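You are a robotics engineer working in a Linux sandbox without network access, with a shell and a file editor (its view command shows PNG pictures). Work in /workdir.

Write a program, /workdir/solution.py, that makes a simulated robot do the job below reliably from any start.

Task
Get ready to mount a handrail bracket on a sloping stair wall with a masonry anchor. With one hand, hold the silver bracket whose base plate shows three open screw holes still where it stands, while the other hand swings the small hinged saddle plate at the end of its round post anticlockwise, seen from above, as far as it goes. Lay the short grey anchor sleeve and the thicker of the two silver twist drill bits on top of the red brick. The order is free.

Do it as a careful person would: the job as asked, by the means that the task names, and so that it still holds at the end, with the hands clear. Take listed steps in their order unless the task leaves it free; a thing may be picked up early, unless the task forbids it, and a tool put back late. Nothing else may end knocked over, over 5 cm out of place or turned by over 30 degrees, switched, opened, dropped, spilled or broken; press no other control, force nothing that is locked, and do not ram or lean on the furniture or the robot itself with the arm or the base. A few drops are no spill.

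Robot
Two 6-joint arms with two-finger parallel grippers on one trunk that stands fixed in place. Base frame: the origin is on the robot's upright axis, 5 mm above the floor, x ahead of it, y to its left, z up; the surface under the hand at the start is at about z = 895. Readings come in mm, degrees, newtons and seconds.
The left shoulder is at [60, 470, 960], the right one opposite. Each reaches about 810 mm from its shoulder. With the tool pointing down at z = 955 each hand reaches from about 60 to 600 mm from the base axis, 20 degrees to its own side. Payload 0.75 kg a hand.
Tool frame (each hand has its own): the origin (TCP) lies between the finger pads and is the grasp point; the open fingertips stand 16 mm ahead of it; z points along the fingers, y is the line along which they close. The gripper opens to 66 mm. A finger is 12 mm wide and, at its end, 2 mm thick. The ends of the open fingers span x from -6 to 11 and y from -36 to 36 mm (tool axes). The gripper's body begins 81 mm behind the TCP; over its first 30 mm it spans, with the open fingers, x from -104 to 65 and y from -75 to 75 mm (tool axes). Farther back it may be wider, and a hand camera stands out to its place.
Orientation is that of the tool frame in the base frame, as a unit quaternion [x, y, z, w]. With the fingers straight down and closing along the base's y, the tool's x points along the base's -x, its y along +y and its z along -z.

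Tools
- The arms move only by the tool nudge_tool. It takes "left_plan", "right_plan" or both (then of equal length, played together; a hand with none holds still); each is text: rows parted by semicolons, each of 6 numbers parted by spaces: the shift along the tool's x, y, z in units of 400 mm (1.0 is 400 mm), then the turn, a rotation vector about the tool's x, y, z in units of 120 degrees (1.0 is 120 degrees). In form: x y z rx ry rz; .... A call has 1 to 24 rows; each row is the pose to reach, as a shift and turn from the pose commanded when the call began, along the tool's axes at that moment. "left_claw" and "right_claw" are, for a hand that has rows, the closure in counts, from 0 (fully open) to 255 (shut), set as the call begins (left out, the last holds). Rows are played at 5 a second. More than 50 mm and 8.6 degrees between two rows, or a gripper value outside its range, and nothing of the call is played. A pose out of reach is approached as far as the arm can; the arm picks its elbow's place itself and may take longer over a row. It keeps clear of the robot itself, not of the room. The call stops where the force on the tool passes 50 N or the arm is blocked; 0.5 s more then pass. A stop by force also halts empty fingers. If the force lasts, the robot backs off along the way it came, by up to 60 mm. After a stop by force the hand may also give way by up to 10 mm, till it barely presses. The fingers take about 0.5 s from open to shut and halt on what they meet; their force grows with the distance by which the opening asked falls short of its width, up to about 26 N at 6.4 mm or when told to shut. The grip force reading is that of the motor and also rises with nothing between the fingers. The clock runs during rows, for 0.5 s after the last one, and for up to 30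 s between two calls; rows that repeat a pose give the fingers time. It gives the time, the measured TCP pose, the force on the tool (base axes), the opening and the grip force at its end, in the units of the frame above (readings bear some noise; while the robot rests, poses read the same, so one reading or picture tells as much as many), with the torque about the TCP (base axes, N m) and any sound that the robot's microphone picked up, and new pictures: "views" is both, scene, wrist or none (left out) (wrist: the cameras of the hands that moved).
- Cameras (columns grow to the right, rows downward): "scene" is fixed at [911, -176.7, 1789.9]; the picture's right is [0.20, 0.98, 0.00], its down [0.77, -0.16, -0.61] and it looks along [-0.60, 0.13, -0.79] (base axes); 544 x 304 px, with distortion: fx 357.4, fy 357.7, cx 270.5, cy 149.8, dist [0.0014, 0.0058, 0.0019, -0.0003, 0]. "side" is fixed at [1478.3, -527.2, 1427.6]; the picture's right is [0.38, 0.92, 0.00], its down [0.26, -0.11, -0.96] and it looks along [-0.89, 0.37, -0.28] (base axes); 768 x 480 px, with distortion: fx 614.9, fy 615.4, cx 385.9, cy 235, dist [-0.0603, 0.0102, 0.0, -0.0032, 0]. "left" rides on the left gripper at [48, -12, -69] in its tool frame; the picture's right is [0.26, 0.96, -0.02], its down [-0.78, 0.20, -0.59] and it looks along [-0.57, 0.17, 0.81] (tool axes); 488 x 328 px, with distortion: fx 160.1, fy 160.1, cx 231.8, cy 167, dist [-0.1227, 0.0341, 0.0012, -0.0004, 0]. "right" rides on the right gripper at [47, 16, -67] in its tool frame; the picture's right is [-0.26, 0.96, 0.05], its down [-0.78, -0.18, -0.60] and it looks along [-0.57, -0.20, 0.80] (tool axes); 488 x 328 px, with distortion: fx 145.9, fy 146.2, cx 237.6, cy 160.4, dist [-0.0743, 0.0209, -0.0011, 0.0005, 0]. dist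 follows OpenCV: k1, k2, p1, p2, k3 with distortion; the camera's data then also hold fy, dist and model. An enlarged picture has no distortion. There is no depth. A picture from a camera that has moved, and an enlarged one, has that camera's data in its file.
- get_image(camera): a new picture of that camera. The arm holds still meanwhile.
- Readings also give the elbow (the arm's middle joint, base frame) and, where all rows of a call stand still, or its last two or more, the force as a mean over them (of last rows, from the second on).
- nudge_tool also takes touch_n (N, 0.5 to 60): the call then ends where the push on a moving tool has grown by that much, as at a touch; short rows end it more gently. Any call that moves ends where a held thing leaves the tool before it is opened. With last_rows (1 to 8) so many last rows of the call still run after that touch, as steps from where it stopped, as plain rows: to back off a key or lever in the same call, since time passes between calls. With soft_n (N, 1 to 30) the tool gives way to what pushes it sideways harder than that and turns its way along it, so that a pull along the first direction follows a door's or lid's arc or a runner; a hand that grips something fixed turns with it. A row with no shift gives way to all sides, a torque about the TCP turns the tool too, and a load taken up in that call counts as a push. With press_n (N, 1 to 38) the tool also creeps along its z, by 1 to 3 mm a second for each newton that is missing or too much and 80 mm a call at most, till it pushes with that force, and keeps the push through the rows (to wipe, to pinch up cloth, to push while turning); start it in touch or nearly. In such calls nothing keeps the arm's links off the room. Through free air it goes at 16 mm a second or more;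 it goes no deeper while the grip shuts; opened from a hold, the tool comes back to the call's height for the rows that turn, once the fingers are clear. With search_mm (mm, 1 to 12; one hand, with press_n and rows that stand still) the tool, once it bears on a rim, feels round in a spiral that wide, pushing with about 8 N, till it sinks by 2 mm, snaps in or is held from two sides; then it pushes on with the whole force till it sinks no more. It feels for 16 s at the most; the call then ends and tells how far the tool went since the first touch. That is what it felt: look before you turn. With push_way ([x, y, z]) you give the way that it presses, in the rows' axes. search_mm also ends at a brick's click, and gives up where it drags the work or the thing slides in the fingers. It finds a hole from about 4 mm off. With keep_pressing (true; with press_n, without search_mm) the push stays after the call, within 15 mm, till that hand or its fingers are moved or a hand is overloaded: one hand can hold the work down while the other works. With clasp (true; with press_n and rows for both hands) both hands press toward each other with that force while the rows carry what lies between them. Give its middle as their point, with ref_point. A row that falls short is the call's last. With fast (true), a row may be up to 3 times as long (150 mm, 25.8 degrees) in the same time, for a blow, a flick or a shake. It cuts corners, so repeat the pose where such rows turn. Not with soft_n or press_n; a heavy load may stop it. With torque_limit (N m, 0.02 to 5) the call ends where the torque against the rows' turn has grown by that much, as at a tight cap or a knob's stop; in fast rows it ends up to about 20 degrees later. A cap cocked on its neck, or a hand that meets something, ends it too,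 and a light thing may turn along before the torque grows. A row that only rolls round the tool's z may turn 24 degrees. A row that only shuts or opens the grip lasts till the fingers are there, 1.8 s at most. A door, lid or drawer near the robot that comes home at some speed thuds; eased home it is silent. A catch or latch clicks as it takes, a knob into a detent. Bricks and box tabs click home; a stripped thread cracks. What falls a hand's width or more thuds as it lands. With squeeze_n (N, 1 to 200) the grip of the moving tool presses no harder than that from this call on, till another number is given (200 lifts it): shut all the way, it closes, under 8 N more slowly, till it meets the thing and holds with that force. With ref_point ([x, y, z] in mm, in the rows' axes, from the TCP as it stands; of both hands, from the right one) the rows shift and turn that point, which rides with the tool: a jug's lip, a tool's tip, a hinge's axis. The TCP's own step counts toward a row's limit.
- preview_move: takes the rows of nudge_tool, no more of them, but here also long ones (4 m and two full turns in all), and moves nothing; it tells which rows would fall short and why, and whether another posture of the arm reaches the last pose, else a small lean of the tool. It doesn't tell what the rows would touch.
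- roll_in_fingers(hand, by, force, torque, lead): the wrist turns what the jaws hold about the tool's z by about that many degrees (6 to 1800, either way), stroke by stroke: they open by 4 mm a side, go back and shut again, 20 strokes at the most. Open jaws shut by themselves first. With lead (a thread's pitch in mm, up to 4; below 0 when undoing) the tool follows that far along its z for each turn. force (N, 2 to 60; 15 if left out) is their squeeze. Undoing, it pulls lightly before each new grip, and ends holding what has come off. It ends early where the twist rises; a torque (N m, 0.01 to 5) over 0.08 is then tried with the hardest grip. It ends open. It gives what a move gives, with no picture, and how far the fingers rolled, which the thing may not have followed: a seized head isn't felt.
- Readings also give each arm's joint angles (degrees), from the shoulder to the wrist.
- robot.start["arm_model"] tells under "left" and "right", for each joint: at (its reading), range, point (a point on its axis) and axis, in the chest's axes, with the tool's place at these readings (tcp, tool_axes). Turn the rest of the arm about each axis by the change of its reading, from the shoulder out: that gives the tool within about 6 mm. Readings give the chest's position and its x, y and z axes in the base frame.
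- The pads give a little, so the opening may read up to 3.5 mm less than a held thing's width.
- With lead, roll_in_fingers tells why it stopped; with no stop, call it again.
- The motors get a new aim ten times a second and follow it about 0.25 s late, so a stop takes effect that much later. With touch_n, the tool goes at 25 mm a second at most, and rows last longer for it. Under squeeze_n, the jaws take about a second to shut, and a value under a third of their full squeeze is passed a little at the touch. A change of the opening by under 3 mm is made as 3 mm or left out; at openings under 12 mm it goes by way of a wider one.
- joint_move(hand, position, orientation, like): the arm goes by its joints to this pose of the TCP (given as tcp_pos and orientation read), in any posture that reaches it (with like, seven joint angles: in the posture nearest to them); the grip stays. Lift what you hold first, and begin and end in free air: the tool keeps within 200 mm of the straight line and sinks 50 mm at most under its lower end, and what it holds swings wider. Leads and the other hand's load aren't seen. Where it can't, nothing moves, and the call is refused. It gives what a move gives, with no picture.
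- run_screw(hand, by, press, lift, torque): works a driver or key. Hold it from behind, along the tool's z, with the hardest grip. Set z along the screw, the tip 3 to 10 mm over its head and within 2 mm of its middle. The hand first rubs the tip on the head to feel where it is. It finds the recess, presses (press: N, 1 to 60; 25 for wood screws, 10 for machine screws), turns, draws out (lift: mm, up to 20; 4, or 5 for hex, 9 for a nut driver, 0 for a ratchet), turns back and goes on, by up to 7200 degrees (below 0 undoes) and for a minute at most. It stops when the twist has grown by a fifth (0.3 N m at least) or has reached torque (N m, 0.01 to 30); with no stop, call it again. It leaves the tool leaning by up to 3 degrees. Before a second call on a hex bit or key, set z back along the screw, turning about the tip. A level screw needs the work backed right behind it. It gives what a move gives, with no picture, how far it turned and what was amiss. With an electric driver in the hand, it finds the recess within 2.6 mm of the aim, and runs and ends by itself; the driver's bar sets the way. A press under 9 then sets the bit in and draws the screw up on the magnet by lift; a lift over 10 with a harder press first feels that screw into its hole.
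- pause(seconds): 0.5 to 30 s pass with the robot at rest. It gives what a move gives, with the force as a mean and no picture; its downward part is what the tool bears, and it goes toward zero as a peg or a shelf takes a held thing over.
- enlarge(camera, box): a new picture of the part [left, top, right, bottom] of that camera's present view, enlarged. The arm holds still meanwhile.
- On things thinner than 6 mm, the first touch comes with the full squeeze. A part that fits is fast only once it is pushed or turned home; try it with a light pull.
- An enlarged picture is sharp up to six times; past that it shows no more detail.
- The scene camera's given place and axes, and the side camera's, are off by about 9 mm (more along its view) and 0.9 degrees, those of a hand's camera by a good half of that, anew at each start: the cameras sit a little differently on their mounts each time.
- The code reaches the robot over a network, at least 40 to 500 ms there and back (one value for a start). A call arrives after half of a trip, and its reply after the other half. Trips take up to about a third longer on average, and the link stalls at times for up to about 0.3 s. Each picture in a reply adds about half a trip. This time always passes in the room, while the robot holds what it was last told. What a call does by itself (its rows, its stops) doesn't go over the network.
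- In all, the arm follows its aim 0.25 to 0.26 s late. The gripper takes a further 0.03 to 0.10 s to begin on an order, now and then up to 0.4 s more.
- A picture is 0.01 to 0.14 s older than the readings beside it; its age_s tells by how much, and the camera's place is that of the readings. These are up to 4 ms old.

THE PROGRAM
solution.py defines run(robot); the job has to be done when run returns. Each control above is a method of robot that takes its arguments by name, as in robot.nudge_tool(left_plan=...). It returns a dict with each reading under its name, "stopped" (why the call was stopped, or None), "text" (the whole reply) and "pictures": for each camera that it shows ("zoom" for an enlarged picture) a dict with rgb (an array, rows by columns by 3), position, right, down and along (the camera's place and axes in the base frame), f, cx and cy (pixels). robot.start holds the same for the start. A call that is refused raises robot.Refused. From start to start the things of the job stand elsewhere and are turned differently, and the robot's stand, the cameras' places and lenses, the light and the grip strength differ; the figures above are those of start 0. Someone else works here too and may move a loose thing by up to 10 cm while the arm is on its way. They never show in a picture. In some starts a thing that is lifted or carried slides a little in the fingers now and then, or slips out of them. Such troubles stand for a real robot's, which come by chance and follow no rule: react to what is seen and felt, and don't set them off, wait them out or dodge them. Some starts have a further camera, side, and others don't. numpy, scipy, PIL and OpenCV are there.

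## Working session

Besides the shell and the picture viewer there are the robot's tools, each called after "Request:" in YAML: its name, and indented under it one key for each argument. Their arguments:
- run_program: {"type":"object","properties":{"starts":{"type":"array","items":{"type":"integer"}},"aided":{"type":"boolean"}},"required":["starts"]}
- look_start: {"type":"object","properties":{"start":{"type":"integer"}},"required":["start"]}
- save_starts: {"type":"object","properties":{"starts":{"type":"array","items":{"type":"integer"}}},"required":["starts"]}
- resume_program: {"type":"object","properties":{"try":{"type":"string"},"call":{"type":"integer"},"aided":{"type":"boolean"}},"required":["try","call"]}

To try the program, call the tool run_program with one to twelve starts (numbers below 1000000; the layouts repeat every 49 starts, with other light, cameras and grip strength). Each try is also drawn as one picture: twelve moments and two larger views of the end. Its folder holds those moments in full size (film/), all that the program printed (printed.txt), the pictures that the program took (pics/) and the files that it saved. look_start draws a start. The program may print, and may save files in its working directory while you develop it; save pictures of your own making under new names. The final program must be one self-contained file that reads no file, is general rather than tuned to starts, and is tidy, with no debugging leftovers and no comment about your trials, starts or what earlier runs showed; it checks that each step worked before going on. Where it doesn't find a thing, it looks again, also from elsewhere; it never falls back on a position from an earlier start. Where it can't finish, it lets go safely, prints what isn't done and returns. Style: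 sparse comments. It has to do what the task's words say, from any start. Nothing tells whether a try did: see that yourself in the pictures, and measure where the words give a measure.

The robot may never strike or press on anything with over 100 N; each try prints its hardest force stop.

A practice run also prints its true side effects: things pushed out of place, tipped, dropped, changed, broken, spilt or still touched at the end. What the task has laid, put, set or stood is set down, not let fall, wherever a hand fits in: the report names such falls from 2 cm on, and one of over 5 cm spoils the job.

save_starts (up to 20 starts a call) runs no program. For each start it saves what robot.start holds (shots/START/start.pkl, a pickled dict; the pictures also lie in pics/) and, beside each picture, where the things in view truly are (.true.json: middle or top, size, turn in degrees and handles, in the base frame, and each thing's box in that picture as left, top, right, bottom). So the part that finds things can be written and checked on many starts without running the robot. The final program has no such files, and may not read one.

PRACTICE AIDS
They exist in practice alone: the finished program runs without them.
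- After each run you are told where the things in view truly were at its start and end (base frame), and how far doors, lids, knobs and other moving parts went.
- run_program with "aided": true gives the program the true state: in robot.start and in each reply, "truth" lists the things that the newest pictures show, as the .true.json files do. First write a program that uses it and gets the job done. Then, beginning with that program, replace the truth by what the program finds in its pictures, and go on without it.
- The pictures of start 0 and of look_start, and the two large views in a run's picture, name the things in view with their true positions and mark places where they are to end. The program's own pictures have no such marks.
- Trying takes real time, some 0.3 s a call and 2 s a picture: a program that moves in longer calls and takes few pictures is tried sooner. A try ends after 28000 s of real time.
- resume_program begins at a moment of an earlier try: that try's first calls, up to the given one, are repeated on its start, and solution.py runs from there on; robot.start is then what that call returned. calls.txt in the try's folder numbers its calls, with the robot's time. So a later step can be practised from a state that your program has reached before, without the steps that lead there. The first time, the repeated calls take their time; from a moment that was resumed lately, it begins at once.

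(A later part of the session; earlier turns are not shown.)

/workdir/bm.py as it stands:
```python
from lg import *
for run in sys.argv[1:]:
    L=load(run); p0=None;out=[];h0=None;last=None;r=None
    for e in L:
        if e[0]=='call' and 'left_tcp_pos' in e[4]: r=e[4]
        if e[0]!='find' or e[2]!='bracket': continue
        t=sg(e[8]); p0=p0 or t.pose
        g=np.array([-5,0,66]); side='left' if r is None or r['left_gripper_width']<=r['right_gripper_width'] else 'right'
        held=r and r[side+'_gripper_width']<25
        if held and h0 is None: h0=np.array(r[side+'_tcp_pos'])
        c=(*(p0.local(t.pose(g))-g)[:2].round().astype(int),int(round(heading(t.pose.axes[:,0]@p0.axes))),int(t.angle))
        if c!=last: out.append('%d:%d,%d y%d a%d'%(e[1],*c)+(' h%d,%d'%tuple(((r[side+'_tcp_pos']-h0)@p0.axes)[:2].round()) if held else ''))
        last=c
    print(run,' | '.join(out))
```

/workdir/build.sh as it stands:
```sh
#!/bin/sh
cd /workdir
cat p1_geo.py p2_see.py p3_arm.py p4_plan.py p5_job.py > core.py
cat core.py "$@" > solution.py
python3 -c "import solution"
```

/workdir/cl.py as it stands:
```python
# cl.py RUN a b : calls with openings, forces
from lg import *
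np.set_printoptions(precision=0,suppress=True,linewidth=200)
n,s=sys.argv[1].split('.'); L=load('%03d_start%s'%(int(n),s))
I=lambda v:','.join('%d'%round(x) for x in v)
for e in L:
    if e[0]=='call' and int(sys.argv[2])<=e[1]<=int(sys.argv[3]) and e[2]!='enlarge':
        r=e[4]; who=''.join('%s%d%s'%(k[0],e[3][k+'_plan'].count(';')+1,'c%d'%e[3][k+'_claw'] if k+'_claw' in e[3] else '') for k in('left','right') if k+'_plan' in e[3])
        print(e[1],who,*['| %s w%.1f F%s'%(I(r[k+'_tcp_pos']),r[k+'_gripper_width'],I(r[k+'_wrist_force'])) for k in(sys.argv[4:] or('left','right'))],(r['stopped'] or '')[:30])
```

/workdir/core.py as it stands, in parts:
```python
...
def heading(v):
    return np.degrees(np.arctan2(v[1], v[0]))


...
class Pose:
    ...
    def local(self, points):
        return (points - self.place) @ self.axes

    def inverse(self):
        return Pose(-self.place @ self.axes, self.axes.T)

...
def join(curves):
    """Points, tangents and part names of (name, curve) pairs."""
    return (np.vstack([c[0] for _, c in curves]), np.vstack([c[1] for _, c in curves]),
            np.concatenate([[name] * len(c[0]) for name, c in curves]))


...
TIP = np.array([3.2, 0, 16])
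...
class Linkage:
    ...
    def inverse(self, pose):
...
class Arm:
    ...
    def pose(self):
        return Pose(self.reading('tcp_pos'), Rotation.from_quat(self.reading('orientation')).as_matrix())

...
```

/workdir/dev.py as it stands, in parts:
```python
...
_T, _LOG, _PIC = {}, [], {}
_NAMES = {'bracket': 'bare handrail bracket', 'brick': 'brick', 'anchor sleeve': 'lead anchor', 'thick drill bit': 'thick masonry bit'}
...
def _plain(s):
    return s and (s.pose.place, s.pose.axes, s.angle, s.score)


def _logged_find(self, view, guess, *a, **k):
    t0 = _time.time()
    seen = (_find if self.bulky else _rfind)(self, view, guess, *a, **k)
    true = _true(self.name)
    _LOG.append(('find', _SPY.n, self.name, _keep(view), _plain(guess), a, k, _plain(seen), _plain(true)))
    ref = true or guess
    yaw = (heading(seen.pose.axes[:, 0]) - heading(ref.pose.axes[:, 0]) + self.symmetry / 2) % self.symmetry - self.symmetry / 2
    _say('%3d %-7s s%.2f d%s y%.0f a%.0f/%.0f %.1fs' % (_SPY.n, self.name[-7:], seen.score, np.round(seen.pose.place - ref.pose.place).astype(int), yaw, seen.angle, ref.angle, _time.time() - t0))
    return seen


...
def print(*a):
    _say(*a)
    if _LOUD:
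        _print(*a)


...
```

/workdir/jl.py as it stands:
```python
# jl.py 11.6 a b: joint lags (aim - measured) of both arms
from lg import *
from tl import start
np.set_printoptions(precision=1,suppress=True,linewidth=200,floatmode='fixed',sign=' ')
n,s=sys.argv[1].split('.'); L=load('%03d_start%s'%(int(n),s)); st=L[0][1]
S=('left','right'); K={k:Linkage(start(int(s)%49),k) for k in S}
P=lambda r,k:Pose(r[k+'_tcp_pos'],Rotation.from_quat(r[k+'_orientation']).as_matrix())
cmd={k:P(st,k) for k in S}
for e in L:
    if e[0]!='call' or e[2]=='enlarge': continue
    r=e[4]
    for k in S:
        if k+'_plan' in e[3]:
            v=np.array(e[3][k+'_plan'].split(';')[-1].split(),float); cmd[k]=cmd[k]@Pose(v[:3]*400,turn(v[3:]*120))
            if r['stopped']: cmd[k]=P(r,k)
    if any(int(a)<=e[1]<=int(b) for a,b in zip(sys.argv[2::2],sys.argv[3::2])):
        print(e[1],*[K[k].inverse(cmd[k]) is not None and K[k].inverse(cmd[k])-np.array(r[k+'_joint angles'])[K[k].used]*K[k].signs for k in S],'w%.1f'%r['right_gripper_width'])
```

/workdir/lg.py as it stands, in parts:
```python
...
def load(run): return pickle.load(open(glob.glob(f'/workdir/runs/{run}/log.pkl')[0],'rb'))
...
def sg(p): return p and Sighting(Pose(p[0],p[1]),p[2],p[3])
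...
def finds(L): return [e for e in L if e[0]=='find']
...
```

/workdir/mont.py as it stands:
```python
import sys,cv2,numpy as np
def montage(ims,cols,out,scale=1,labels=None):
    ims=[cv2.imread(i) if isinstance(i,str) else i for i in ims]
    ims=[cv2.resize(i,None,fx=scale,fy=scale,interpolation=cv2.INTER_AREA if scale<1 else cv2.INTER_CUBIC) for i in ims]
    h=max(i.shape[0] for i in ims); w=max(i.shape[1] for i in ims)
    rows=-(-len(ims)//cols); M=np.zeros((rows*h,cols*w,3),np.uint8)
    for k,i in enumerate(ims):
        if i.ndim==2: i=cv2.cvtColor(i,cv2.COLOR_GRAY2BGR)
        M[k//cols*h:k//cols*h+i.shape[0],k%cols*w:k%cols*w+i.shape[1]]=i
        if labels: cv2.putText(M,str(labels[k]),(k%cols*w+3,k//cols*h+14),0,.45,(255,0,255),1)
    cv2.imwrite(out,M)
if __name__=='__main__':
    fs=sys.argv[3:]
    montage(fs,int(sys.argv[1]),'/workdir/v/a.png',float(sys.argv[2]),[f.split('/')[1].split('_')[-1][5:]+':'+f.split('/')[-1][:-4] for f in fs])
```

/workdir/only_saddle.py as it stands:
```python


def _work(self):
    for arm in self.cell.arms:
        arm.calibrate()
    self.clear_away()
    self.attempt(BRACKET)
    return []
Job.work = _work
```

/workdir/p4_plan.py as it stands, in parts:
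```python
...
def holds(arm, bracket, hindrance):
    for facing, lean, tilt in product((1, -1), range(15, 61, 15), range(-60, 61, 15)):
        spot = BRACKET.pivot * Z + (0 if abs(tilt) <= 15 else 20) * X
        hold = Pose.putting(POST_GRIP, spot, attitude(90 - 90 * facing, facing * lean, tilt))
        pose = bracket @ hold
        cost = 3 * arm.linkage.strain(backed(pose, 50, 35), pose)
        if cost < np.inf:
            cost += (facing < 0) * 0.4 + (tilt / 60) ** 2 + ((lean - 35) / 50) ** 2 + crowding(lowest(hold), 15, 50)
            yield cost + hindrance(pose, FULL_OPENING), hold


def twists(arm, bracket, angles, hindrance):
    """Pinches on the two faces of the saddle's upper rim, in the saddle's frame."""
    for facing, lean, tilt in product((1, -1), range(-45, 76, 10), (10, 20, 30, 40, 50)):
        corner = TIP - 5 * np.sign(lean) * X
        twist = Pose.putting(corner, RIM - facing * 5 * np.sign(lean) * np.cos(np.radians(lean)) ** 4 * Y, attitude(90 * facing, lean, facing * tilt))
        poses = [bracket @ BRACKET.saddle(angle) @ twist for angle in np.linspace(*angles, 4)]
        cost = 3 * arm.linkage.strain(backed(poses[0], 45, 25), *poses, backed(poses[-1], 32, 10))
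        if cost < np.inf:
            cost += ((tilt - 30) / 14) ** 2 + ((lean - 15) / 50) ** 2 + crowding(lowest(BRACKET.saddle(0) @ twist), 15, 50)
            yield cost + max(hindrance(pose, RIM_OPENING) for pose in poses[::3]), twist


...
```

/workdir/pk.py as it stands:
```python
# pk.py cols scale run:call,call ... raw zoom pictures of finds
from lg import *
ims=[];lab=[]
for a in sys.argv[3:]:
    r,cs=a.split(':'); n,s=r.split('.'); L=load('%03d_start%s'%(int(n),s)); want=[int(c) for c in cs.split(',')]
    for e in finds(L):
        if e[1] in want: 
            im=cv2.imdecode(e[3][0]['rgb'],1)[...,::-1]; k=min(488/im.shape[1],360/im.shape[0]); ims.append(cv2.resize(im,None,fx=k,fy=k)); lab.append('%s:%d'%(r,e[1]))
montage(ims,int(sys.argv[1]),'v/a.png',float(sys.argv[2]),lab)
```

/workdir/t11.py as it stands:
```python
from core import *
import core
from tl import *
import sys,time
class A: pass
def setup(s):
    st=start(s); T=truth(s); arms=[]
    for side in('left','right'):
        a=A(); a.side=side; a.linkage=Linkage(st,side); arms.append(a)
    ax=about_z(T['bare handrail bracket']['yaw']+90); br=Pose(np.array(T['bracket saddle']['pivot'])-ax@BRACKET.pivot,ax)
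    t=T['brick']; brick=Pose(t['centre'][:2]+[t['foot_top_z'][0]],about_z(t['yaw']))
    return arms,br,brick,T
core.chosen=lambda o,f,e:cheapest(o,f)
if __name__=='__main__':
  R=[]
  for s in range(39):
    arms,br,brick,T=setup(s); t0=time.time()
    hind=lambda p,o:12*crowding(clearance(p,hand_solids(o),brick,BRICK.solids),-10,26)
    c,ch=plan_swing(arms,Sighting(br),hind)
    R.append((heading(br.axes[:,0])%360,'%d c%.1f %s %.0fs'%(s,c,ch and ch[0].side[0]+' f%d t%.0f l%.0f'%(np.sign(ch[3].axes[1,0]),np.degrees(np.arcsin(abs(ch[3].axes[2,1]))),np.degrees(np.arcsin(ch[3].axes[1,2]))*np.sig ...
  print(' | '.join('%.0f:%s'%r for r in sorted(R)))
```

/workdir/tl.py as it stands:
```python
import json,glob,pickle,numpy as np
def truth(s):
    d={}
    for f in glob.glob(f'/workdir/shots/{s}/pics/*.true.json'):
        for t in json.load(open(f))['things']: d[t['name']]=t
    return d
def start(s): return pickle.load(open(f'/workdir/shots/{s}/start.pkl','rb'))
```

Request:
run_program:
  starts: [6,18]
  aided: true

```text
start 6: the program ran to its end; ended at 133 s after 94 calls; force stops 0; side effects: none; picture: runs/012_start6/film.png
truly, at the start (base frame, mm): bare handrail bracket middle [354.0, -124.0, 931.0], turned 170.0 degrees; bracket saddle middle [343.0, -190.0, 960.0], turned to -0.0 degrees (shut -40.0, open 40.0); lead anchor middle [487.0, -32.0, 898.0], turned -121.0 degrees; brick middle [628.0, -57.0, 926.0], turned 100.0 degrees; thick masonry bit middle [514.0, -60.0, 898.0], turned -36.0 degrees; blow-out pump middle [423.0, 424.0, 914.0], turned 178.0 degrees; hole brush middle [535.0, 442.0, 902.0], turned 179.0 degrees; concrete screw middle [529.0, -365.0, 898.0], turned -67.0 degrees; concrete screw middle [531.0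, -347.0, 898.0], turned -75.0 degrees; pump plunger middle [431.0, 642.0, 914.0], slid to -0.0 (shut 0.0, open 90.0); concrete screw middle [531.0, -356.0, 898.0], turned -71.0 degrees; thin masonry bit middle [525.0, -467.0, 896.0], turned -67.0 degrees; machine screw middle [539.0, -244.0, 897.0], turned 60.0 degrees; machine screw middle [548.0, -221.0, 897.0], turned 79.0 degrees; drill speed slider middle [425.0, -675.0, 1137.0], slid to 0.0 (shut 0.0, open 12.0); hammer drill middle [432.0, -676.0, 1034.0], turned 82.0 degrees
truly, at the end (base frame, mm): bare handrail bracket middle [372.0, -125.0, 931.0], turned 169.0 degrees; bracket saddle middle [363.0, -189.0, 960.0], turned to 39.6 degrees (shut -40.0, open 40.0); lead anchor middle [487.0, -32.0, 898.0], turned -121.0 degrees; brick middle [628.0, -57.0, 926.0], turned 100.0 degrees; thick masonry bit middle [514.0, -60.0, 898.0], turned -36.0 degrees; blow-out pump middle [423.0, 424.0, 914.0], turned 178.0 degrees; drill speed slider middle [425.0, -675.0, 1137.0], slid to 0.0 (shut 0.0, open 12.0); hammer drill middle [432.0, -676.0, 1034.0], turned 82.0 degrees; concrete screw middle [531.0, -347.0, 898.0], turned -75.0 degrees; concrete screw middle [529.0, -365.0, 898.0], turned -67.0 degrees; drill direction switch middle [447.0, -678.0, 1074.0], slid to -0.0 (shut -5.0, open 5.0); concrete screw middle [531.0, -356.0, 898.0], turned -71.0 degrees; machine screw middle [539.0, -244.0, 897.0], turned 60.0 degrees; drill trigger middle [465.0, -680.0, 1056.0], slid to -0.0 (shut 0.0, open 8.0); drill mode collar middle [489.0, -683.0, 1104.0], turned to 45.0 degrees (shut 0.0, open 90.0); thin masonry bit middle [525.0, -467.0, 896.0], turned -67.0 degrees
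truly, parts that move: bracket saddle turns from -40 (shut) to 40 (open) degrees: -0 at the start, -0 to 39.6 on the way, 39.6 at the end; pump plunger slides from 0 (shut) to 90 (open) mm: -0 at the start, -0 to -0 on the way, -0 at the end; drill speed slider slides from 0 (shut) to 12 (open) mm: 0 at the start, 0 to 0 on the way, 0 at the end; drill direction switch slides from -5 (shut) to 5 (open) mm: -0 at the start, -0 to -0 on the way, -0 at the end; drill trigger slides from 0 (shut) to 8 (open) mm: -0 at the start, -0 to -0 on the way, -0 at the end; drill mode collar turns from 0 (shut) to 90 (open) degrees: 45 at the start, 45 to 45 on the way, 45 at the end

start 18: the program ran to its end; ended at 104 s after 72 calls; force stops 0; side effects: none; picture: runs/012_start18/film.png
truly, at the start (base frame, mm): bare handrail bracket middle [375.0, -18.0, 927.0], turned 137.0 degrees; bracket saddle middle [330.0, -67.0, 956.0], turned to 0.0 degrees (shut -40.0, open 40.0); lead anchor middle [479.0, 61.0, 895.0], turned -113.0 degrees; brick middle [636.0, 46.0, 923.0], turned 97.0 degrees; thick masonry bit middle [509.0, 36.0, 894.0], turned -29.0 degrees; pointed pan-head screw middle [471.0, 107.0, 895.0], turned 28.0 degrees; machine screw middle [556.0, -143.0, 894.0], turned 67.0 degrees; machine screw middle [563.0, -119.0, 894.0], turned 86.0 degrees; concrete screw middle [561.0, -246.0, 895.0], turned -68.0 degrees; concrete screw middle [562.0, -254.0, 895.0], turned -64.0 degrees; concrete screw middle [561.0, -264.0, 895.0], turned -60.0 degrees
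truly, at the end (base frame, mm): bare handrail bracket middle [379.0, -24.0, 927.0], turned 136.0 degrees; bracket saddle middle [336.0, -73.0, 956.0], turned to 40.0 degrees (shut -40.0, open 40.0); lead anchor middle [479.0, 61.0, 895.0], turned -113.0 degrees; brick middle [636.0, 46.0, 923.0], turned 97.0 degrees; thick masonry bit middle [509.0, 36.0, 894.0], turned -29.0 degrees; drill chuck middle [530.0, -502.0, 1100.0], turned to 0.0 degrees (shut 0.0, open 150.0); drill mode collar middle [518.0, -532.0, 1100.0], turned to 45.0 degrees (shut 0.0, open 90.0); drill speed slider middle [492.0, -592.0, 1133.0], slid to 0.0 (shut 0.0, open 12.0); drill direction switch middle [501.0, -571.0, 1071.0], slid to -0.0 (shut -5.0, open 5.0); drill trigger middle [508.0, -554.0, 1053.0], slid to -0.0 (shut 0.0, open 8.0); blow-out pump middle [359.0, 506.0, 911.0], turned -175.0 degrees; hammer drill middle [495.0, -585.0, 1031.0], turned 157.0 degrees
truly, parts that move: bracket saddle turns from -40 (shut) to 40 (open) degrees: 0 at the start, 0 to 40 on the way, 40 at the end; drill chuck turns from 0 (shut) to 150 (open) degrees: 0 at the start, 0 to 0 on the way, 0 at the end; drill mode collar turns from 0 (shut) to 90 (open) degrees: 45 at the start, 45 to 45 on the way, 45 at the end; drill trigger slides from 0 (shut) to 8 (open) mm: -0 at the start, -0 to -0 on the way, -0 at the end; pack release button turns from 0 (shut) to 12 (open) degrees: -0 at the start, -0 to -0 on the way, -0 at the end; drill speed slider slides from 0 (shut) to 12 (open) mm: 0 at the start, 0 to 0 on the way, 0 at the end; drill direction switch slides from -5 (shut) to 5 (open) mm: -0 at the start, -0 to -0 on the way, -0 at the end
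```

```bash
cd /workdir && python3 bm.py 012_start6 012_start18; python3 cl.py 12.6 36 84; python3 jl.py 12.6 60 80;  python3 pk.py 4 .7 12.6:$(awk '$2=="bracket" && $1>45 && $1<90{printf "%s,",$1}' runs/012_start6/dev.txt | cut -d, -f2,3,4,6,8,9,10,11)
```

```text
012_start6 9:0,0 y0 a0 | 39:1,1 y-4 a0 h0,0 | 57:-1,2 y-2 a0 h77,-7 | 59:0,0 y2 a0 h78,-4 | 61:-3,-1 y4 a1 h77,-4 | 63:-3,0 y4 a7 h76,-2 | 65:-3,-1 y4 a13 h77,-2 | 67:-3,0 y4 a19 h75,0 | 69:-3,0 y4 a24 h75,2 | 71:-3,1 y3 a24 h-2,3 | 76:-3,1 y3 a25 h75,-4 | 78:-4,1 y4 a29 h75,-2 | 80:-4,1 y4 a33 h75,-2 | 82:-4,1 y4 a39 h75,0 | 94:-2,17 y-1 a39
012_start18 9:0,0 y0 a0 | 31:2,-1 y0 a0 h0,0 | 48:-1,0 y0 a5 h74,-1 | 50:-1,-1 y0 a12 h75,0 | 52:0,0 y0 a19 h76,1 | 54:0,0 y0 a25 h77,2 | 56:1,0 y1 a31 h78,4 | 58:1,0 y3 a36 h78,7 | 60:1,-1 y6 a40 h77,11 | 62:0,-2 y5 a40 h-1,1 | 72:2,7 y-1 a40
36 l2c255 | 359,-121,964 w15.1 F-6,5,2 | 253,-326,1210 w66.1 F3,0,-6 
37 r16 | 359,-121,964 w15.1 F-5,6,1 | 331,-218,1119 w66.1 F0,1,8 
38 r4 | 359,-121,964 w15.1 F-5,5,3 | 332,-217,1050 w66.1 F0,1,8 
40 r1c116 | 359,-121,964 w15.1 F-5,5,2 | 332,-217,1050 w36.0 F-1,-3,3 
41 r9 | 359,-121,964 w15.1 F-4,4,4 | 322,-210,1004 w36.0 F2,0,8 
43 r3 | 359,-121,964 w15.1 F-5,5,3 | 329,-200,986 w36.0 F-8,-11,-2 
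44 r1 | 359,-121,964 w15.1 F-5,5,3 | 330,-198,990 w36.0 F-6,-11,-5 
46 r1 | 359,-121,964 w15.1 F-5,5,3 | 334,-195,986 w36.0 F-10,-9,-2 
47 r1 | 359,-121,964 w15.1 F-4,6,3 | 336,-193,984 w36.0 F-4,-3,3 
48 r1 | 359,-121,964 w15.1 F-4,4,4 | 336,-193,984 w36.0 F-1,-1,6 
49 r1 | 359,-121,964 w15.1 F-4,4,2 | 336,-193,984 w36.0 F-2,3,4 
50 r1 | 359,-121,964 w15.1 F-5,5,2 | 335,-194,982 w36.0 F-5,-6,-3 
52 r1 | 359,-121,964 w15.1 F-5,5,2 | 337,-194,982 w36.0 F-2,0,5 
53 r1 | 359,-121,964 w15.1 F-4,5,3 | 338,-193,983 w36.0 F0,3,7 
54 r1 | 359,-121,964 w15.1 F-6,5,3 | 337,-193,982 w36.0 F-4,-2,0 
55 r2c255 | 361,-120,964 w15.1 F-4,6,3 | 337,-195,982 w1.8 F-5,-7,0 
56 r5 | 360,-120,964 w14.9 F-4,7,3 | 339,-196,981 w2.0 F11,10,0 
58 r6 | 360,-120,964 w15.1 F-5,8,4 | 341,-197,981 w2.0 F-3,-5,0 
60 r5 | 360,-120,964 w13.3 F-1,4,4 | 342,-196,983 w1.8 F-12,-10,-5 
62 r5 | 361,-120,964 w13.3 F-2,3,3 | 344,-196,982 w2.2 F-12,-10,-5 
64 r4 | 361,-120,963 w13.3 F0,1,4 | 344,-196,981 w2.3 F-11,-7,-6 
66 r4 | 362,-119,963 w13.3 F0,1,4 | 346,-195,981 w2.7 F-13,-8,-6 
68 r3 | 362,-119,963 w13.3 F1,2,5 | 348,-195,981 w3.2 F-12,-7,-7 
70 r2c116 | 362,-119,963 w13.3 F0,1,3 | 348,-193,983 w36.2 F-11,-6,-4 
72 r11 | 362,-119,963 w13.3 F1,1,3 | 341,-192,985 w36.2 F12,9,2 
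73 r1 | 362,-119,963 w13.3 F0,1,3 | 342,-193,984 w36.2 F13,9,1 
74 r2c255 | 362,-119,963 w13.1 F1,2,3 | 342,-194,983 w1.8 F7,4,-1 
75 r5 | 362,-119,963 w13.1 F0,2,4 | 342,-194,983 w2.2 F-12,-8,0 
77 r4 | 363,-119,963 w13.1 F1,1,2 | 344,-194,983 w2.5 F-11,-6,0 
79 r4 | 363,-119,963 w13.1 F0,0,3 | 345,-195,982 w3.1 F-13,-6,0 
81 r3 | 363,-119,964 w13.1 F0,2,3 | 346,-194,982 w3.2 F-15,-7,1 
83 r2c116 | 363,-119,964 w13.1 F0,1,3 | 347,-193,984 w36.4 F-12,-6,-4 
60 [ 0.1 -0.3  0.1 -0.9 -0.2  0.6] [ 0.2  0.5 -0.5  1.2  0.2 -2.1] w1.8
62 [ 0.1 -0.3  0.1 -1.0 -0.2  0.6] [ 0.4  0.5 -0.7  0.4  0.3 -1.3] w2.2
64 [ 0.1 -0.3  0.1 -1.2 -0.2  0.4] [ 0.2  0.6 -0.7  0.8  0.3 -1.5] w2.3
66 [-0.0 -0.3  0.1 -1.3 -0.2  0.5] [ 0.2  0.4 -0.7  0.7  0.4 -1.9] w2.7
68 [-0.0 -0.3  0.1 -1.3 -0.1  0.5] [ 0.1  0.3 -0.6  1.1  0.4 -2.3] w3.2
70 [-0.0 -0.3  0.1 -1.3 -0.1  0.5] [-0.1  0.3 -0.3  0.9  0.2 -0.4] w36.2
72 [-0.0 -0.3  0.1 -1.3 -0.1  0.5] [ 0.2 -1.0  0.2  0.1 -0.2  0.1] w36.2
73 [-0.0 -0.3  0.1 -1.3 -0.1  0.5] [ 0.0 -1.0  0.2  0.6 -0.3 -0.3] w36.2
74 [-0.0 -0.3  0.1 -1.3 -0.1  0.4] [ 0.0 -0.9 -0.0  0.7  0.1 -0.7] w1.8
75 [-0.0 -0.3  0.1 -1.3 -0.1  0.6] [-0.1  0.6 -0.5  0.7  0.2 -1.8] w2.2
77 [-0.0 -0.3  0.1 -1.4 -0.1  0.6] [-0.1  0.5 -0.5  0.8  0.2 -2.1] w2.5
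79 [-0.0 -0.3  0.1 -1.4  0.0  0.6] [-0.2  0.5 -0.7  0.8  0.4 -2.2] w3.1
```

View /workdir/v/a.png

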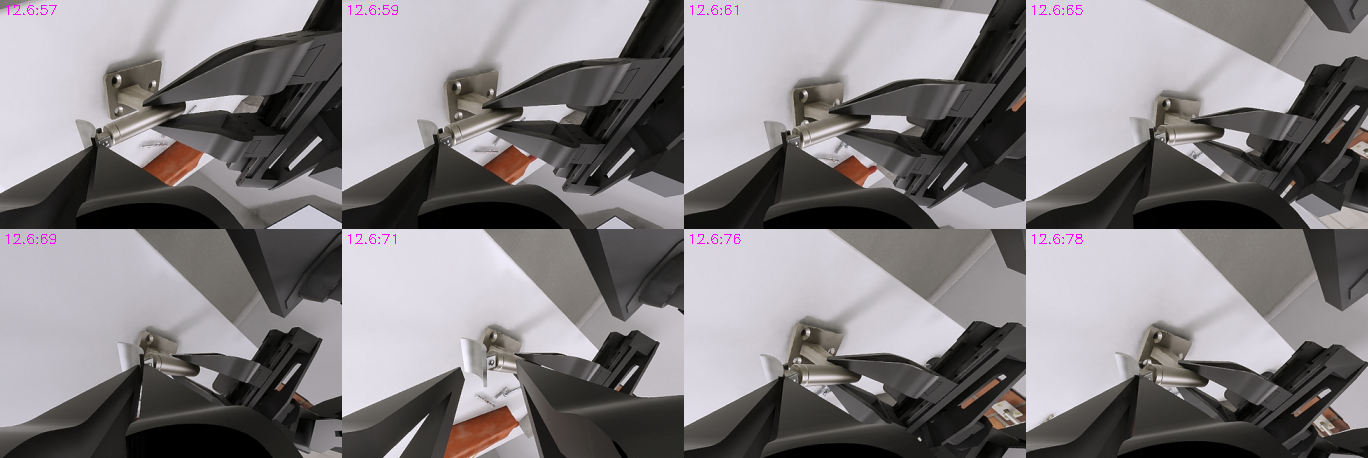

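```bash
cd /workdir && python3 cl.py 12.6 84 94; python3 cl.py 12.18 55 72; for r in 6 18; do awk '$2=="bracket" && $1>30{printf "%s %s %s | ",$1,$3,$(NF-1)}' runs/012_start$r/dev.txt; echo; done
```

```text
85 r6 | 363,-119,963 w13.1 F-1,0,3 | 343,-211,1019 w36.4 F0,2,-10 
86 r6 | 363,-119,963 w13.1 F1,0,3 | 342,-211,1119 w36.4 F1,0,-10 
87 r12 | 363,-119,963 w13.1 F0,1,3 | 251,-329,1213 w36.4 F2,-2,-9 
88 r2c0 | 363,-119,963 w13.1 F0,2,3 | 251,-329,1214 w66.1 F0,0,-11 
89 l2c0 | 362,-119,964 w66.1 F3,-4,5 | 251,-329,1214 w66.1 F0,0,-12 
90 l5 | 357,-99,985 w66.1 F13,-20,-1 | 251,-329,1214 w66.1 F0,0,-11 
91 l7 | 353,-97,1123 w66.1 F-16,25,-13 | 251,-329,1214 w66.1 F0,0,-10 
92 l24 | 256,292,1208 w66.1 F10,-10,12 | 251,-329,1214 w66.1 F1,0,-11 
93 l3 | 247,325,1215 w66.1 F7,-7,9 | 251,-329,1214 w66.1 F0,0,-11 
55 r5 | 378,-17,956 w14.6 F-3,3,3 | 327,-77,975 w1.7 F1,9,-10 
57 r4 | 378,-18,957 w14.6 F-3,4,4 | 329,-80,976 w1.7 F-1,5,-13 
59 r4 | 378,-18,958 w14.6 F0,1,6 | 332,-82,980 w2.2 F-14,-11,-10 
61 r2c116 | 378,-18,956 w14.6 F-2,0,4 | 332,-82,980 w36.1 F3,2,2 
63 r6 | 378,-18,956 w14.6 F-1,0,4 | 331,-97,1024 w36.1 F0,1,-10 
64 r5 | 378,-18,956 w14.6 F-1,1,4 | 332,-98,1118 w36.1 F-7,-10,-9 
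65 r24 | 378,-18,956 w14.6 F-1,1,2 | 263,-296,1202 w36.1 F2,2,-6 
66 r5 | 378,-18,956 w14.6 F0,0,3 | 251,-330,1214 w36.1 F1,1,-9 
67 r2c0 | 378,-18,956 w14.6 F-1,1,3 | 251,-331,1215 w66.1 F0,1,-10 
68 l2c0 | 378,-17,956 w66.1 F-7,6,1 | 251,-331,1215 w66.1 F0,0,-9 
69 l5 | 388,4,980 w66.1 F0,-2,-7 | 251,-331,1215 w66.1 F0,1,-9 
70 l5 | 387,5,1080 w66.1 F-17,14,-8 | 251,-331,1215 w66.1 F1,0,-10 
71 l20 | 252,331,1217 w66.1 F6,-5,6 | 251,-331,1215 w66.1 F0,0,-10 
33 s0.77 a-2/-0 | 39 s0.66 a-3/-0 | 42 s0.75 a0/-0 | 45 s0.76 a1/-0 | 51 s0.72 a1/-0 | 57 s0.73 a-1/0 | 59 s0.66 a-0/0 | 61 s0.52 a35/1 | 63 s0.44 a21/7 | 65 s0.65 a12/14 | 67 s0.58 a15/19 | 69 s0.58 a26/24 | 71 s0.60 a24/24 | 76 s0.71 a25/25 | 78 s0.66 a46/29 | 80 s0.58 a55/34 | 82 s0.52 a36/40 | 84 s0.59 a40/40 | 94 s0.45 a39/40 | 
31 s0.65 a2/-0 | 35 s0.66 a-1/-0 | 37 s0.70 a1/-0 | 40 s0.67 a1/-0 | 48 s0.64 a5/6 | 50 s0.67 a12/12 | 52 s0.63 a19/20 | 54 s0.64 a24/25 | 56 s0.71 a32/32 | 58 s0.74 a36/36 | 60 s0.76 a39/40 | 62 s0.71 a39/40 | 72 s0.69 a40/40 | 
```

View /workdir/runs/012_start6/film.png

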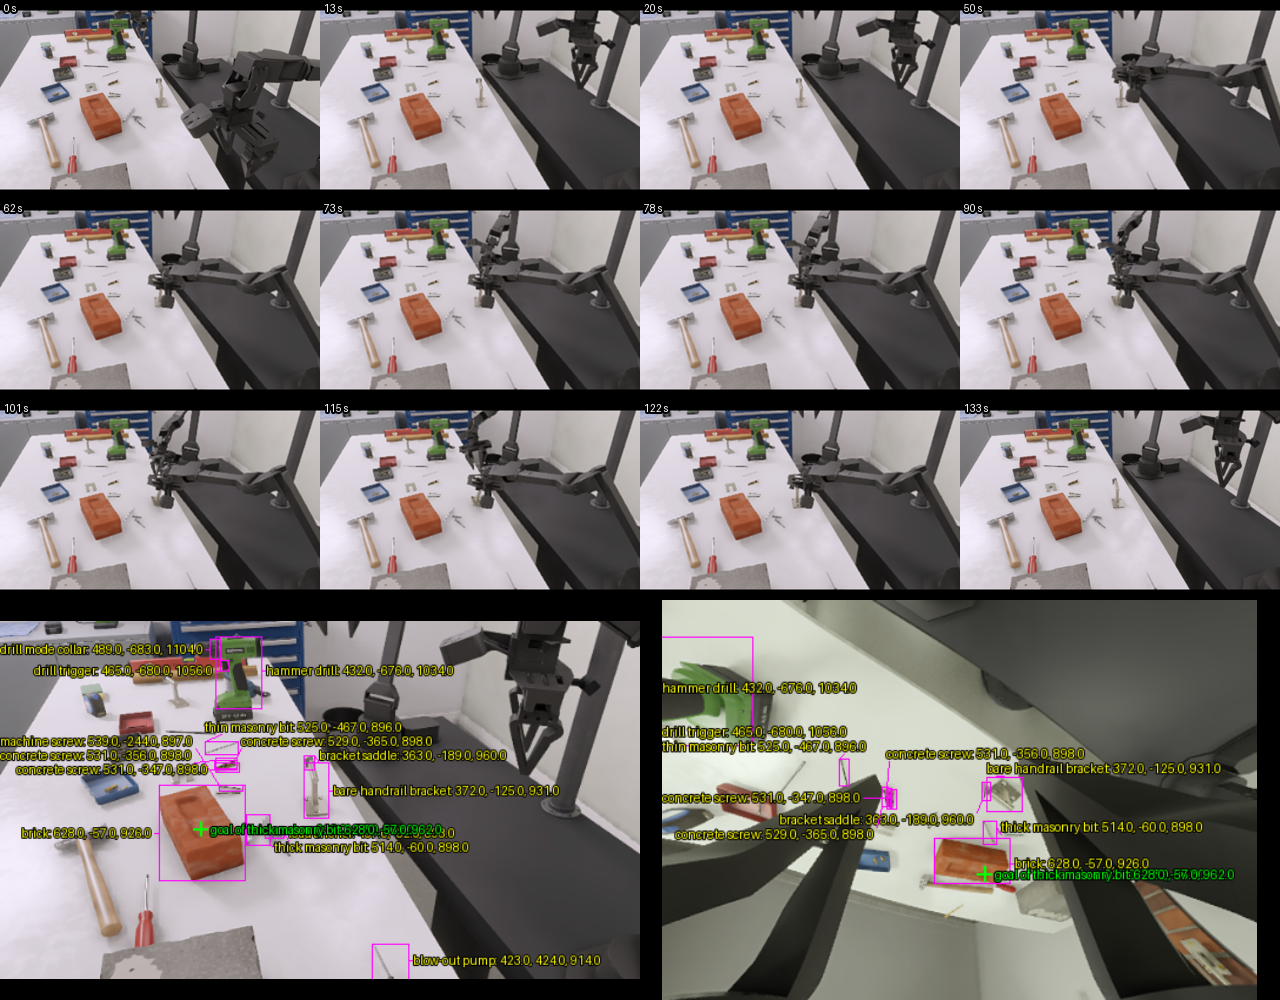

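```bash
cd /workdir && python3 - <<'E'
from lg import *
for run in('012_start6','012_start18'):
    L=load(run)
    print(' | '.join('%d r%.0f p%.0f z%.0f'%(e[1],np.degrees(np.arcsin(e[7][1][2,1])),np.degrees(np.arcsin(e[7][1][2,0])),e[8][0][2]) for e in finds(L) if e[2]=='bracket'))
E
python3 pk.py 3 1 12.6:51,71,84 12.18:40,56,62
```

```text
9 r-8 p-10 z894 | 13 r0 p3 z894 | 15 r-11 p0 z894 | 18 r-3 p3 z894 | 22 r-1 p1 z894 | 24 r-2 p-1 z894 | 27 r-2 p1 z894 | 33 r-2 p2 z894 | 39 r8 p3 z896 | 42 r8 p3 z896 | 45 r7 p2 z896 | 51 r7 p2 z896 | 57 r9 p2 z896 | 59 r11 p3 z897 | 61 r6 p5 z899 | 63 r6 p3 z899 | 65 r16 p2 z899 | 67 r16 p2 z898 | 69 r17 p3 z899 | 71 r18 p4 z898 | 76 r16 p3 z899 | 78 r23 p4 z899 | 80 r23 p5 z899 | 82 r15 p5 z899 | 84 r15 p4 z899 | 94 r0 p3 z894
9 r0 p-1 z890 | 12 r0 p-2 z890 | 14 r-0 p-2 z890 | 18 r-0 p-1 z890 | 22 r-0 p-0 z890 | 31 r8 p1 z893 | 35 r10 p1 z893 | 37 r10 p1 z893 | 40 r9 p1 z893 | 48 r12 p0 z893 | 50 r11 p1 z893 | 52 r10 p1 z893 | 54 r12 p1 z893 | 56 r12 p2 z894 | 58 r12 p2 z894 | 60 r13 p4 z898 | 62 r13 p2 z894 | 72 r0 p-1 z890
```

View /workdir/v/a.png

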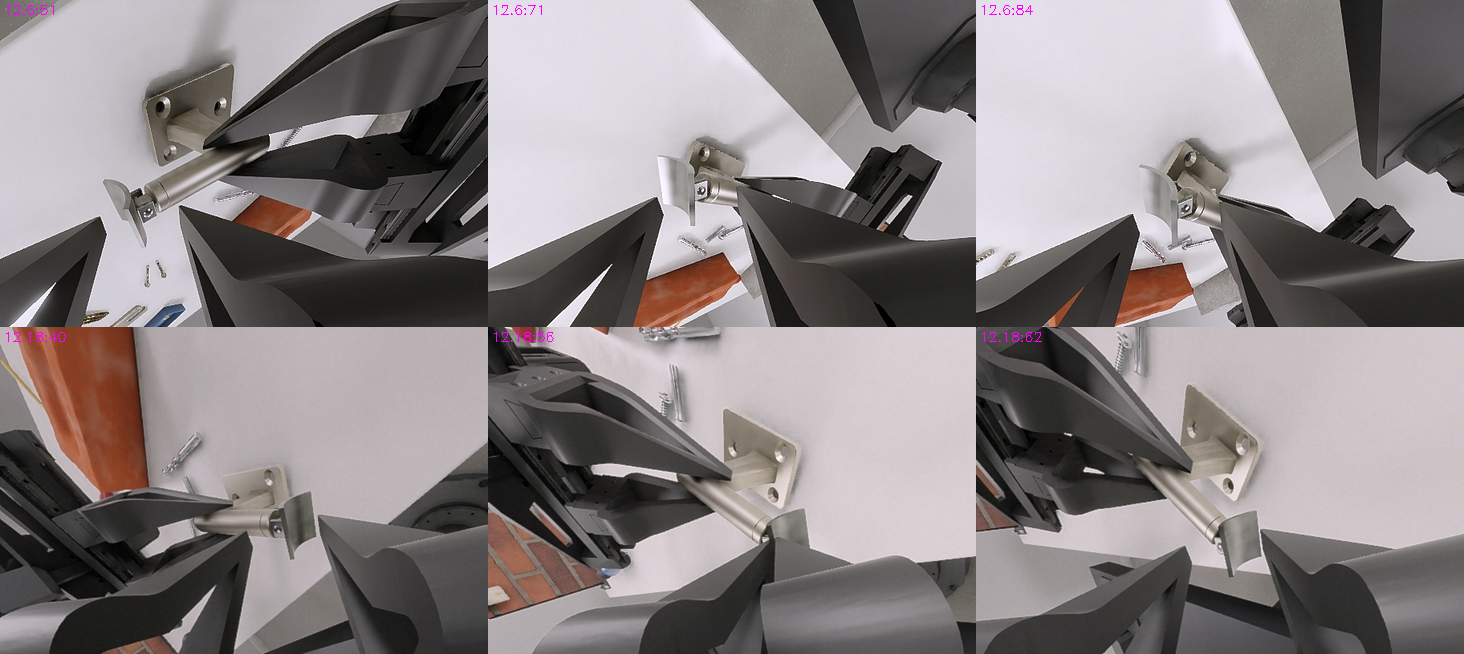

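```bash
cd /workdir && python3 - <<'E'
from lg import *
for d in sorted(glob.glob('runs/00[89]*')+glob.glob('runs/01[012]*')):
    run=d.split('/')[-1]; L=load(run); last=None; out=[]; wait=0; z0=None
    for e in L:
        if e[0]=='find' and e[2]=='bracket':
            last=e; z0=z0 or e[8][0][2]
            if wait:
                wait-=1
                if not wait: out.append('-> r%.0f z%+.0f y%.0f |'%(np.degrees(np.arcsin(e[7][1][2,1])),e[8][0][2]-z0,heading(e[8][1][:,0]@t0)))
        if e[0]=='call' and e[3].get('left_claw')==255 and 12<e[4]['left_gripper_width']<20 and last:
            r=e[4]; P=Pose(last[7][0],last[7][1]).inverse()@Pose(r['left_tcp_pos'],Rotation.from_quat(r['left_orientation']).as_matrix())
            out.append('tilt%.0f lean%.0f tip%s w%.1f'%(np.degrees(np.arcsin(P.axes[2,1]*np.sign(P.axes[1,1]))),np.degrees(np.arcsin(P.axes[0,2])),P(TIP).round().astype(int),r['left_gripper_width'])); wait=2; t0=last[8][1]
    print(run,*out[:6])
E
```

```text
008_start1 tilt-15 lean29 tip[ 1 -3 57] w16.8
008_start24
008_start5 tilt0 lean45 tip[ 2  1 60] w15.1 -> r-3 z+0 y-1 |
009_start18 tilt15 lean31 tip[ 2  3 59] w15.4 -> r6 z+2 y-3 |
009_start2 tilt15 lean30 tip[ 1  3 58] w16.4 -> r1 z+1 y-1 |
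009_start24 tilt-14 lean29 tip[ 2 -3 59] w15.4 -> r-2 z+2 y2 |
009_start32 tilt43 lean15 tip[22  8 60] w14.5 -> r-4 z+2 y-1 |
010_start18 tilt15 lean31 tip[ 1  3 57] w16.5 -> r6 z+2 y-3 | tilt30 lean30 tip[27  4 57] w15.1 -> r-4 z+0 y-1 |
010_start2 tilt14 lean30 tip[ 1  4 58] w16.6 -> r2 z+1 y-1 | tilt-1 lean45 tip[ 3  0 58] w15.2 -> r-0 z+0 y0 | tilt-1 lean30 tip[ 1 -1 55] w15.0 -> r-1 z+0 y1 |
010_start32 tilt45 lean15 tip[24  8 59] w13.8 -> r-3 z+0 y-0 |
010_start6 tilt14 lean45 tip[ 3  1 58] w14.8 -> r6 z+2 y-3 | tilt14 lean30 tip[ 2  2 58] w14.9 -> r7 z+2 y-5 | tilt-0 lean45 tip[ 2  0 57] w14.9 -> r-0 z+0 y-1 |
011_start18 tilt15 lean30 tip[ 2  3 58] w15.4 -> r8 z+2 y-4 | tilt30 lean45 tip[28  4 59] w15.1 -> r5 z+0 y-0 |
011_start2 tilt-0 lean45 tip[ 3  0 59] w15.2 -> r2 z+0 y-0 | tilt-15 lean45 tip[ 4 -3 59] w16.4 -> r-0 z+1 y1 | tilt-15 lean45 tip[ 4 -2 59] w16.6 -> r-2 z+1 y0 |
011_start6 tilt13 lean44 tip[ 3  1 59] w15.1 -> r6 z+2 y-3 | tilt13 lean45 tip[ 4  2 59] w14.8 -> r2 z+0 y-2 | tilt44 lean30 tip[26  7 60] w14.8 -> r-0 z+0 y-0 |
012_start18 tilt14 lean46 tip[11  3 57] w15.1 -> r10 z+3 y0 |
012_start6 tilt14 lean45 tip[11  2 59] w15.1 -> r8 z+2 y-4 |
```

```bash
cd /workdir && python3 - <<'E'
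s=open('p4_plan.py').read()
s=s.replace("(0 if abs(tilt) <= 15 else 20) * X","(11 + 10 / np.cos(np.radians(lean))) * X")
s=s.replace("range(-45, 76, 10), (10, 20, 30, 40, 50)","range(-85, 86, 10), range(0, 51, 10)")
open('p4_plan.py','w').write(s)
s=open('dev.py').read()
s=s.replace("_plain(seen), _plain(true)))","_plain(seen), _plain(true), _T.get(_NAMES.get(self.name))))")
open('dev.py','w').write(s)
E
cat > bm.py <<'E'
from lg import *
for a in sys.argv[1:]:
  for d in sorted(glob.glob('runs/'+a)):
    run=d.split('/')[-1]
    L=load(run); p0=None;out=[];last=None;r=None
    for e in L:
        if e[0]=='call' and 'left_tcp_pos' in e[4]: r=e[4]
        if e[0]!='find' or e[2]!='bracket': continue
        t=sg(e[8]); p0=p0 or t.pose
        g=np.array([15,0,66])
        c=(*(p0.local(t.pose(g))-g).round().astype(int),int(round(heading(t.pose.axes[:,0]@p0.axes))),e[9]['tilt'] if len(e)>9 else -1,int(round(t.angle)))
        if c!=last: out.append('%d:%d,%d,%d y%d t%d a%d'%(e[1],*c)+(' w%.1f/%.1f'%(r['left_gripper_width'],r['right_gripper_width']) if r and max(r['left_gripper_width'],r['right_gripper_width'])<25 else ''))
        last=c
    print(run,' | '.join(out[1:]))
E
./build.sh dev.py only_saddle.py;  OMP_NUM_THREADS=1 python3 t11.py | tr '|' '\n' | tail -12 | tr '\n' '|'
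```

```text
 282:28 c2.7 l f-1 t30 l-25 0s | 285:4 c2.7 l f-1 t30 l-25 0s | 295:29 c3.3 l f-1 t30 l-35 0s | 301:3 c4.9 l f-1 t30 l-45 0s | 306:1 c4.0 l f-1 t20 l-35 0s | 311:36 cinf None 0s | 318:34 cinf None 0s | 322:33 cinf None 0s | 324:38 cinf None 0s | 326:35 cinf None 0s | 333:11 cinf None 0s | 333:24 cinf None 0s|
```

Request:
run_program:
  starts: [6,18]
  aided: true

```text
start 6: the program ran to its end; ended at 103 s after 72 calls; force stops 0; side effects: none; picture: runs/013_start6/film.png
truly, at the start (base frame, mm): bare handrail bracket middle [354.0, -124.0, 931.0], turned 170.0 degrees; bracket saddle middle [343.0, -190.0, 960.0], turned to -0.0 degrees (shut -40.0, open 40.0); lead anchor middle [487.0, -32.0, 898.0], turned -121.0 degrees; brick middle [628.0, -57.0, 926.0], turned 100.0 degrees; thick masonry bit middle [514.0, -60.0, 898.0], turned -36.0 degrees; blow-out pump middle [423.0, 424.0, 914.0], turned 178.0 degrees; hole brush middle [535.0, 442.0, 902.0], turned 179.0 degrees; concrete screw middle [529.0, -365.0, 898.0], turned -67.0 degrees; concrete screw middle [531.0, -347.0, 898.0], turned -75.0 degrees; pump plunger middle [431.0, 642.0, 914.0], slid to -0.0 (shut 0.0, open 90.0); concrete screw middle [531.0, -356.0, 898.0], turned -71.0 degrees; thin masonry bit middle [525.0, -467.0, 896.0], turned -67.0 degrees; machine screw middle [539.0, -244.0, 897.0], turned 60.0 degrees; machine screw middle [548.0, -221.0, 897.0], turned 79.0 degrees; drill speed slider middle [425.0, -675.0, 1137.0], slid to 0.0 (shut 0.0, open 12.0); hammer drill middle [432.0, -676.0, 1034.0], turned 82.0 degrees
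truly, at the end (base frame, mm): bare handrail bracket middle [362.0, -128.0, 931.0], turned 169.0 degrees; bracket saddle middle [353.0, -193.0, 960.0], turned to 39.3 degrees (shut -40.0, open 40.0); lead anchor middle [487.0, -32.0, 898.0], turned -121.0 degrees; brick middle [628.0, -57.0, 926.0], turned 100.0 degrees; thick masonry bit middle [514.0, -60.0, 898.0], turned -36.0 degrees; blow-out pump middle [423.0, 424.0, 914.0], turned 178.0 degrees; drill speed slider middle [425.0, -675.0, 1137.0], slid to 0.0 (shut 0.0, open 12.0); hammer drill middle [432.0, -676.0, 1034.0], turned 82.0 degrees; concrete screw middle [531.0, -347.0, 898.0], turned -75.0 degrees; concrete screw middle [529.0, -365.0, 898.0], turned -67.0 degrees; concrete screw middle [531.0, -356.0, 898.0], turned -71.0 degrees; drill direction switch middle [447.0, -678.0, 1074.0], slid to -0.0 (shut -5.0, open 5.0); machine screw middle [539.0, -244.0, 897.0], turned 60.0 degrees; drill trigger middle [465.0, -680.0, 1056.0], slid to -0.0 (shut 0.0, open 8.0); drill mode collar middle [489.0, -683.0, 1104.0], turned to 45.0 degrees (shut 0.0, open 90.0); thin masonry bit middle [525.0, -467.0, 896.0], turned -67.0 degrees
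truly, parts that move: bracket saddle turns from -40 (shut) to 40 (open) degrees: -0 at the start, -0 to 39.3 on the way, 39.3 at the end; pump plunger slides from 0 (shut) to 90 (open) mm: -0 at the start, -0 to -0 on the way, -0 at the end; drill speed slider slides from 0 (shut) to 12 (open) mm: 0 at the start, 0 to 0 on the way, 0 at the end; drill direction switch slides from -5 (shut) to 5 (open) mm: -0 at the start, -0 to -0 on the way, -0 at the end; drill trigger slides from 0 (shut) to 8 (open) mm: -0 at the start, -0 to -0 on the way, -0 at the end; drill mode collar turns from 0 (shut) to 90 (open) degrees: 45 at the start, 45 to 45 on the way, 45 at the end

start 18: the program ran to its end; ended at 103 s after 72 calls; force stops 0; side effects: none; picture: runs/013_start18/film.png
truly, at the start (base frame, mm): bare handrail bracket middle [375.0, -18.0, 927.0], turned 137.0 degrees; bracket saddle middle [330.0, -67.0, 956.0], turned to 0.0 degrees (shut -40.0, open 40.0); lead anchor middle [479.0, 61.0, 895.0], turned -113.0 degrees; brick middle [636.0, 46.0, 923.0], turned 97.0 degrees; thick masonry bit middle [509.0, 36.0, 894.0], turned -29.0 degrees; pointed pan-head screw middle [471.0, 107.0, 895.0], turned 28.0 degrees; machine screw middle [556.0, -143.0, 894.0], turned 67.0 degrees; machine screw middle [563.0, -119.0, 894.0], turned 86.0 degrees; concrete screw middle [561.0, -246.0, 895.0], turned -68.0 degrees; concrete screw middle [562.0, -254.0, 895.0], turned -64.0 degrees; concrete screw middle [561.0, -264.0, 895.0], turned -60.0 degrees
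truly, at the end (base frame, mm): bare handrail bracket middle [376.0, -17.0, 927.0], turned 141.0 degrees; bracket saddle middle [338.0, -70.0, 956.0], turned to 40.0 degrees (shut -40.0, open 40.0); lead anchor middle [479.0, 61.0, 895.0], turned -113.0 degrees; brick middle [636.0, 46.0, 923.0], turned 97.0 degrees; thick masonry bit middle [509.0, 36.0, 894.0], turned -29.0 degrees; drill chuck middle [530.0, -502.0, 1100.0], turned to 0.0 degrees (shut 0.0, open 150.0); drill mode collar middle [518.0, -532.0, 1100.0], turned to 45.0 degrees (shut 0.0, open 90.0); drill speed slider middle [492.0, -592.0, 1133.0], slid to 0.0 (shut 0.0, open 12.0); drill direction switch middle [501.0, -571.0, 1071.0], slid to -0.0 (shut -5.0, open 5.0); drill trigger middle [508.0, -554.0, 1053.0], slid to -0.0 (shut 0.0, open 8.0); blow-out pump middle [359.0, 506.0, 911.0], turned -175.0 degrees; hammer drill middle [495.0, -585.0, 1031.0], turned 157.0 degrees
truly, parts that move: bracket saddle turns from -40 (shut) to 40 (open) degrees: 0 at the start, -0.3 to 40 on the way, 40 at the end; drill chuck turns from 0 (shut) to 150 (open) degrees: 0 at the start, 0 to 0 on the way, 0 at the end; drill mode collar turns from 0 (shut) to 90 (open) degrees: 45 at the start, 45 to 45 on the way, 45 at the end; drill trigger slides from 0 (shut) to 8 (open) mm: -0 at the start, -0 to -0 on the way, -0 at the end; pack release button turns from 0 (shut) to 12 (open) degrees: -0 at the start, -0 to -0 on the way, -0 at the end; drill speed slider slides from 0 (shut) to 12 (open) mm: 0 at the start, 0 to 0 on the way, 0 at the end; drill direction switch slides from -5 (shut) to 5 (open) mm: -0 at the start, -0 to -0 on the way, -0 at the end
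```

```bash
cd /workdir && python3 bm.py '013*'
```

```text
013_start18 29:0,-1,0 y0 t0 a0 | 48:-2,-1,0 y0 t0 a5 w14.3/2.0 | 50:-1,-1,0 y0 t0 a12 w14.3/2.0 | 52:0,-1,1 y0 t0 a20 w14.3/2.0 | 54:0,0,1 y0 t1 a25 w14.3/2.0 | 56:-1,0,2 y1 t1 a32 w14.3/2.0 | 58:-2,1,3 y2 t2 a38 w14.3/2.0 | 60:-1,-1,4 y6 t2 a40 w14.0/2.2 | 62:-1,-1,2 y5 t2 a40 | 72:-2,0,0 y4 t0 a40
013_start6 37:0,-1,0 y0 t0 a0 | 48:-1,-2,2 y3 t2 a0 w13.7/2.0 | 50:-2,-2,3 y4 t5 a6 w13.1/2.0 | 52:-1,-1,3 y4 t6 a13 w13.1/2.0 | 54:-2,-2,3 y4 t6 a20 w13.0/2.0 | 56:-3,0,4 y4 t8 a26 w13.0/2.0 | 58:-3,0,4 y4 t8 a32 w13.0/2.2 | 60:-3,1,4 y4 t10 a39 w12.8/2.2 | 62:-1,-2,4 y2 t10 a39 | 72:3,8,0 y-1 t0 a39
```

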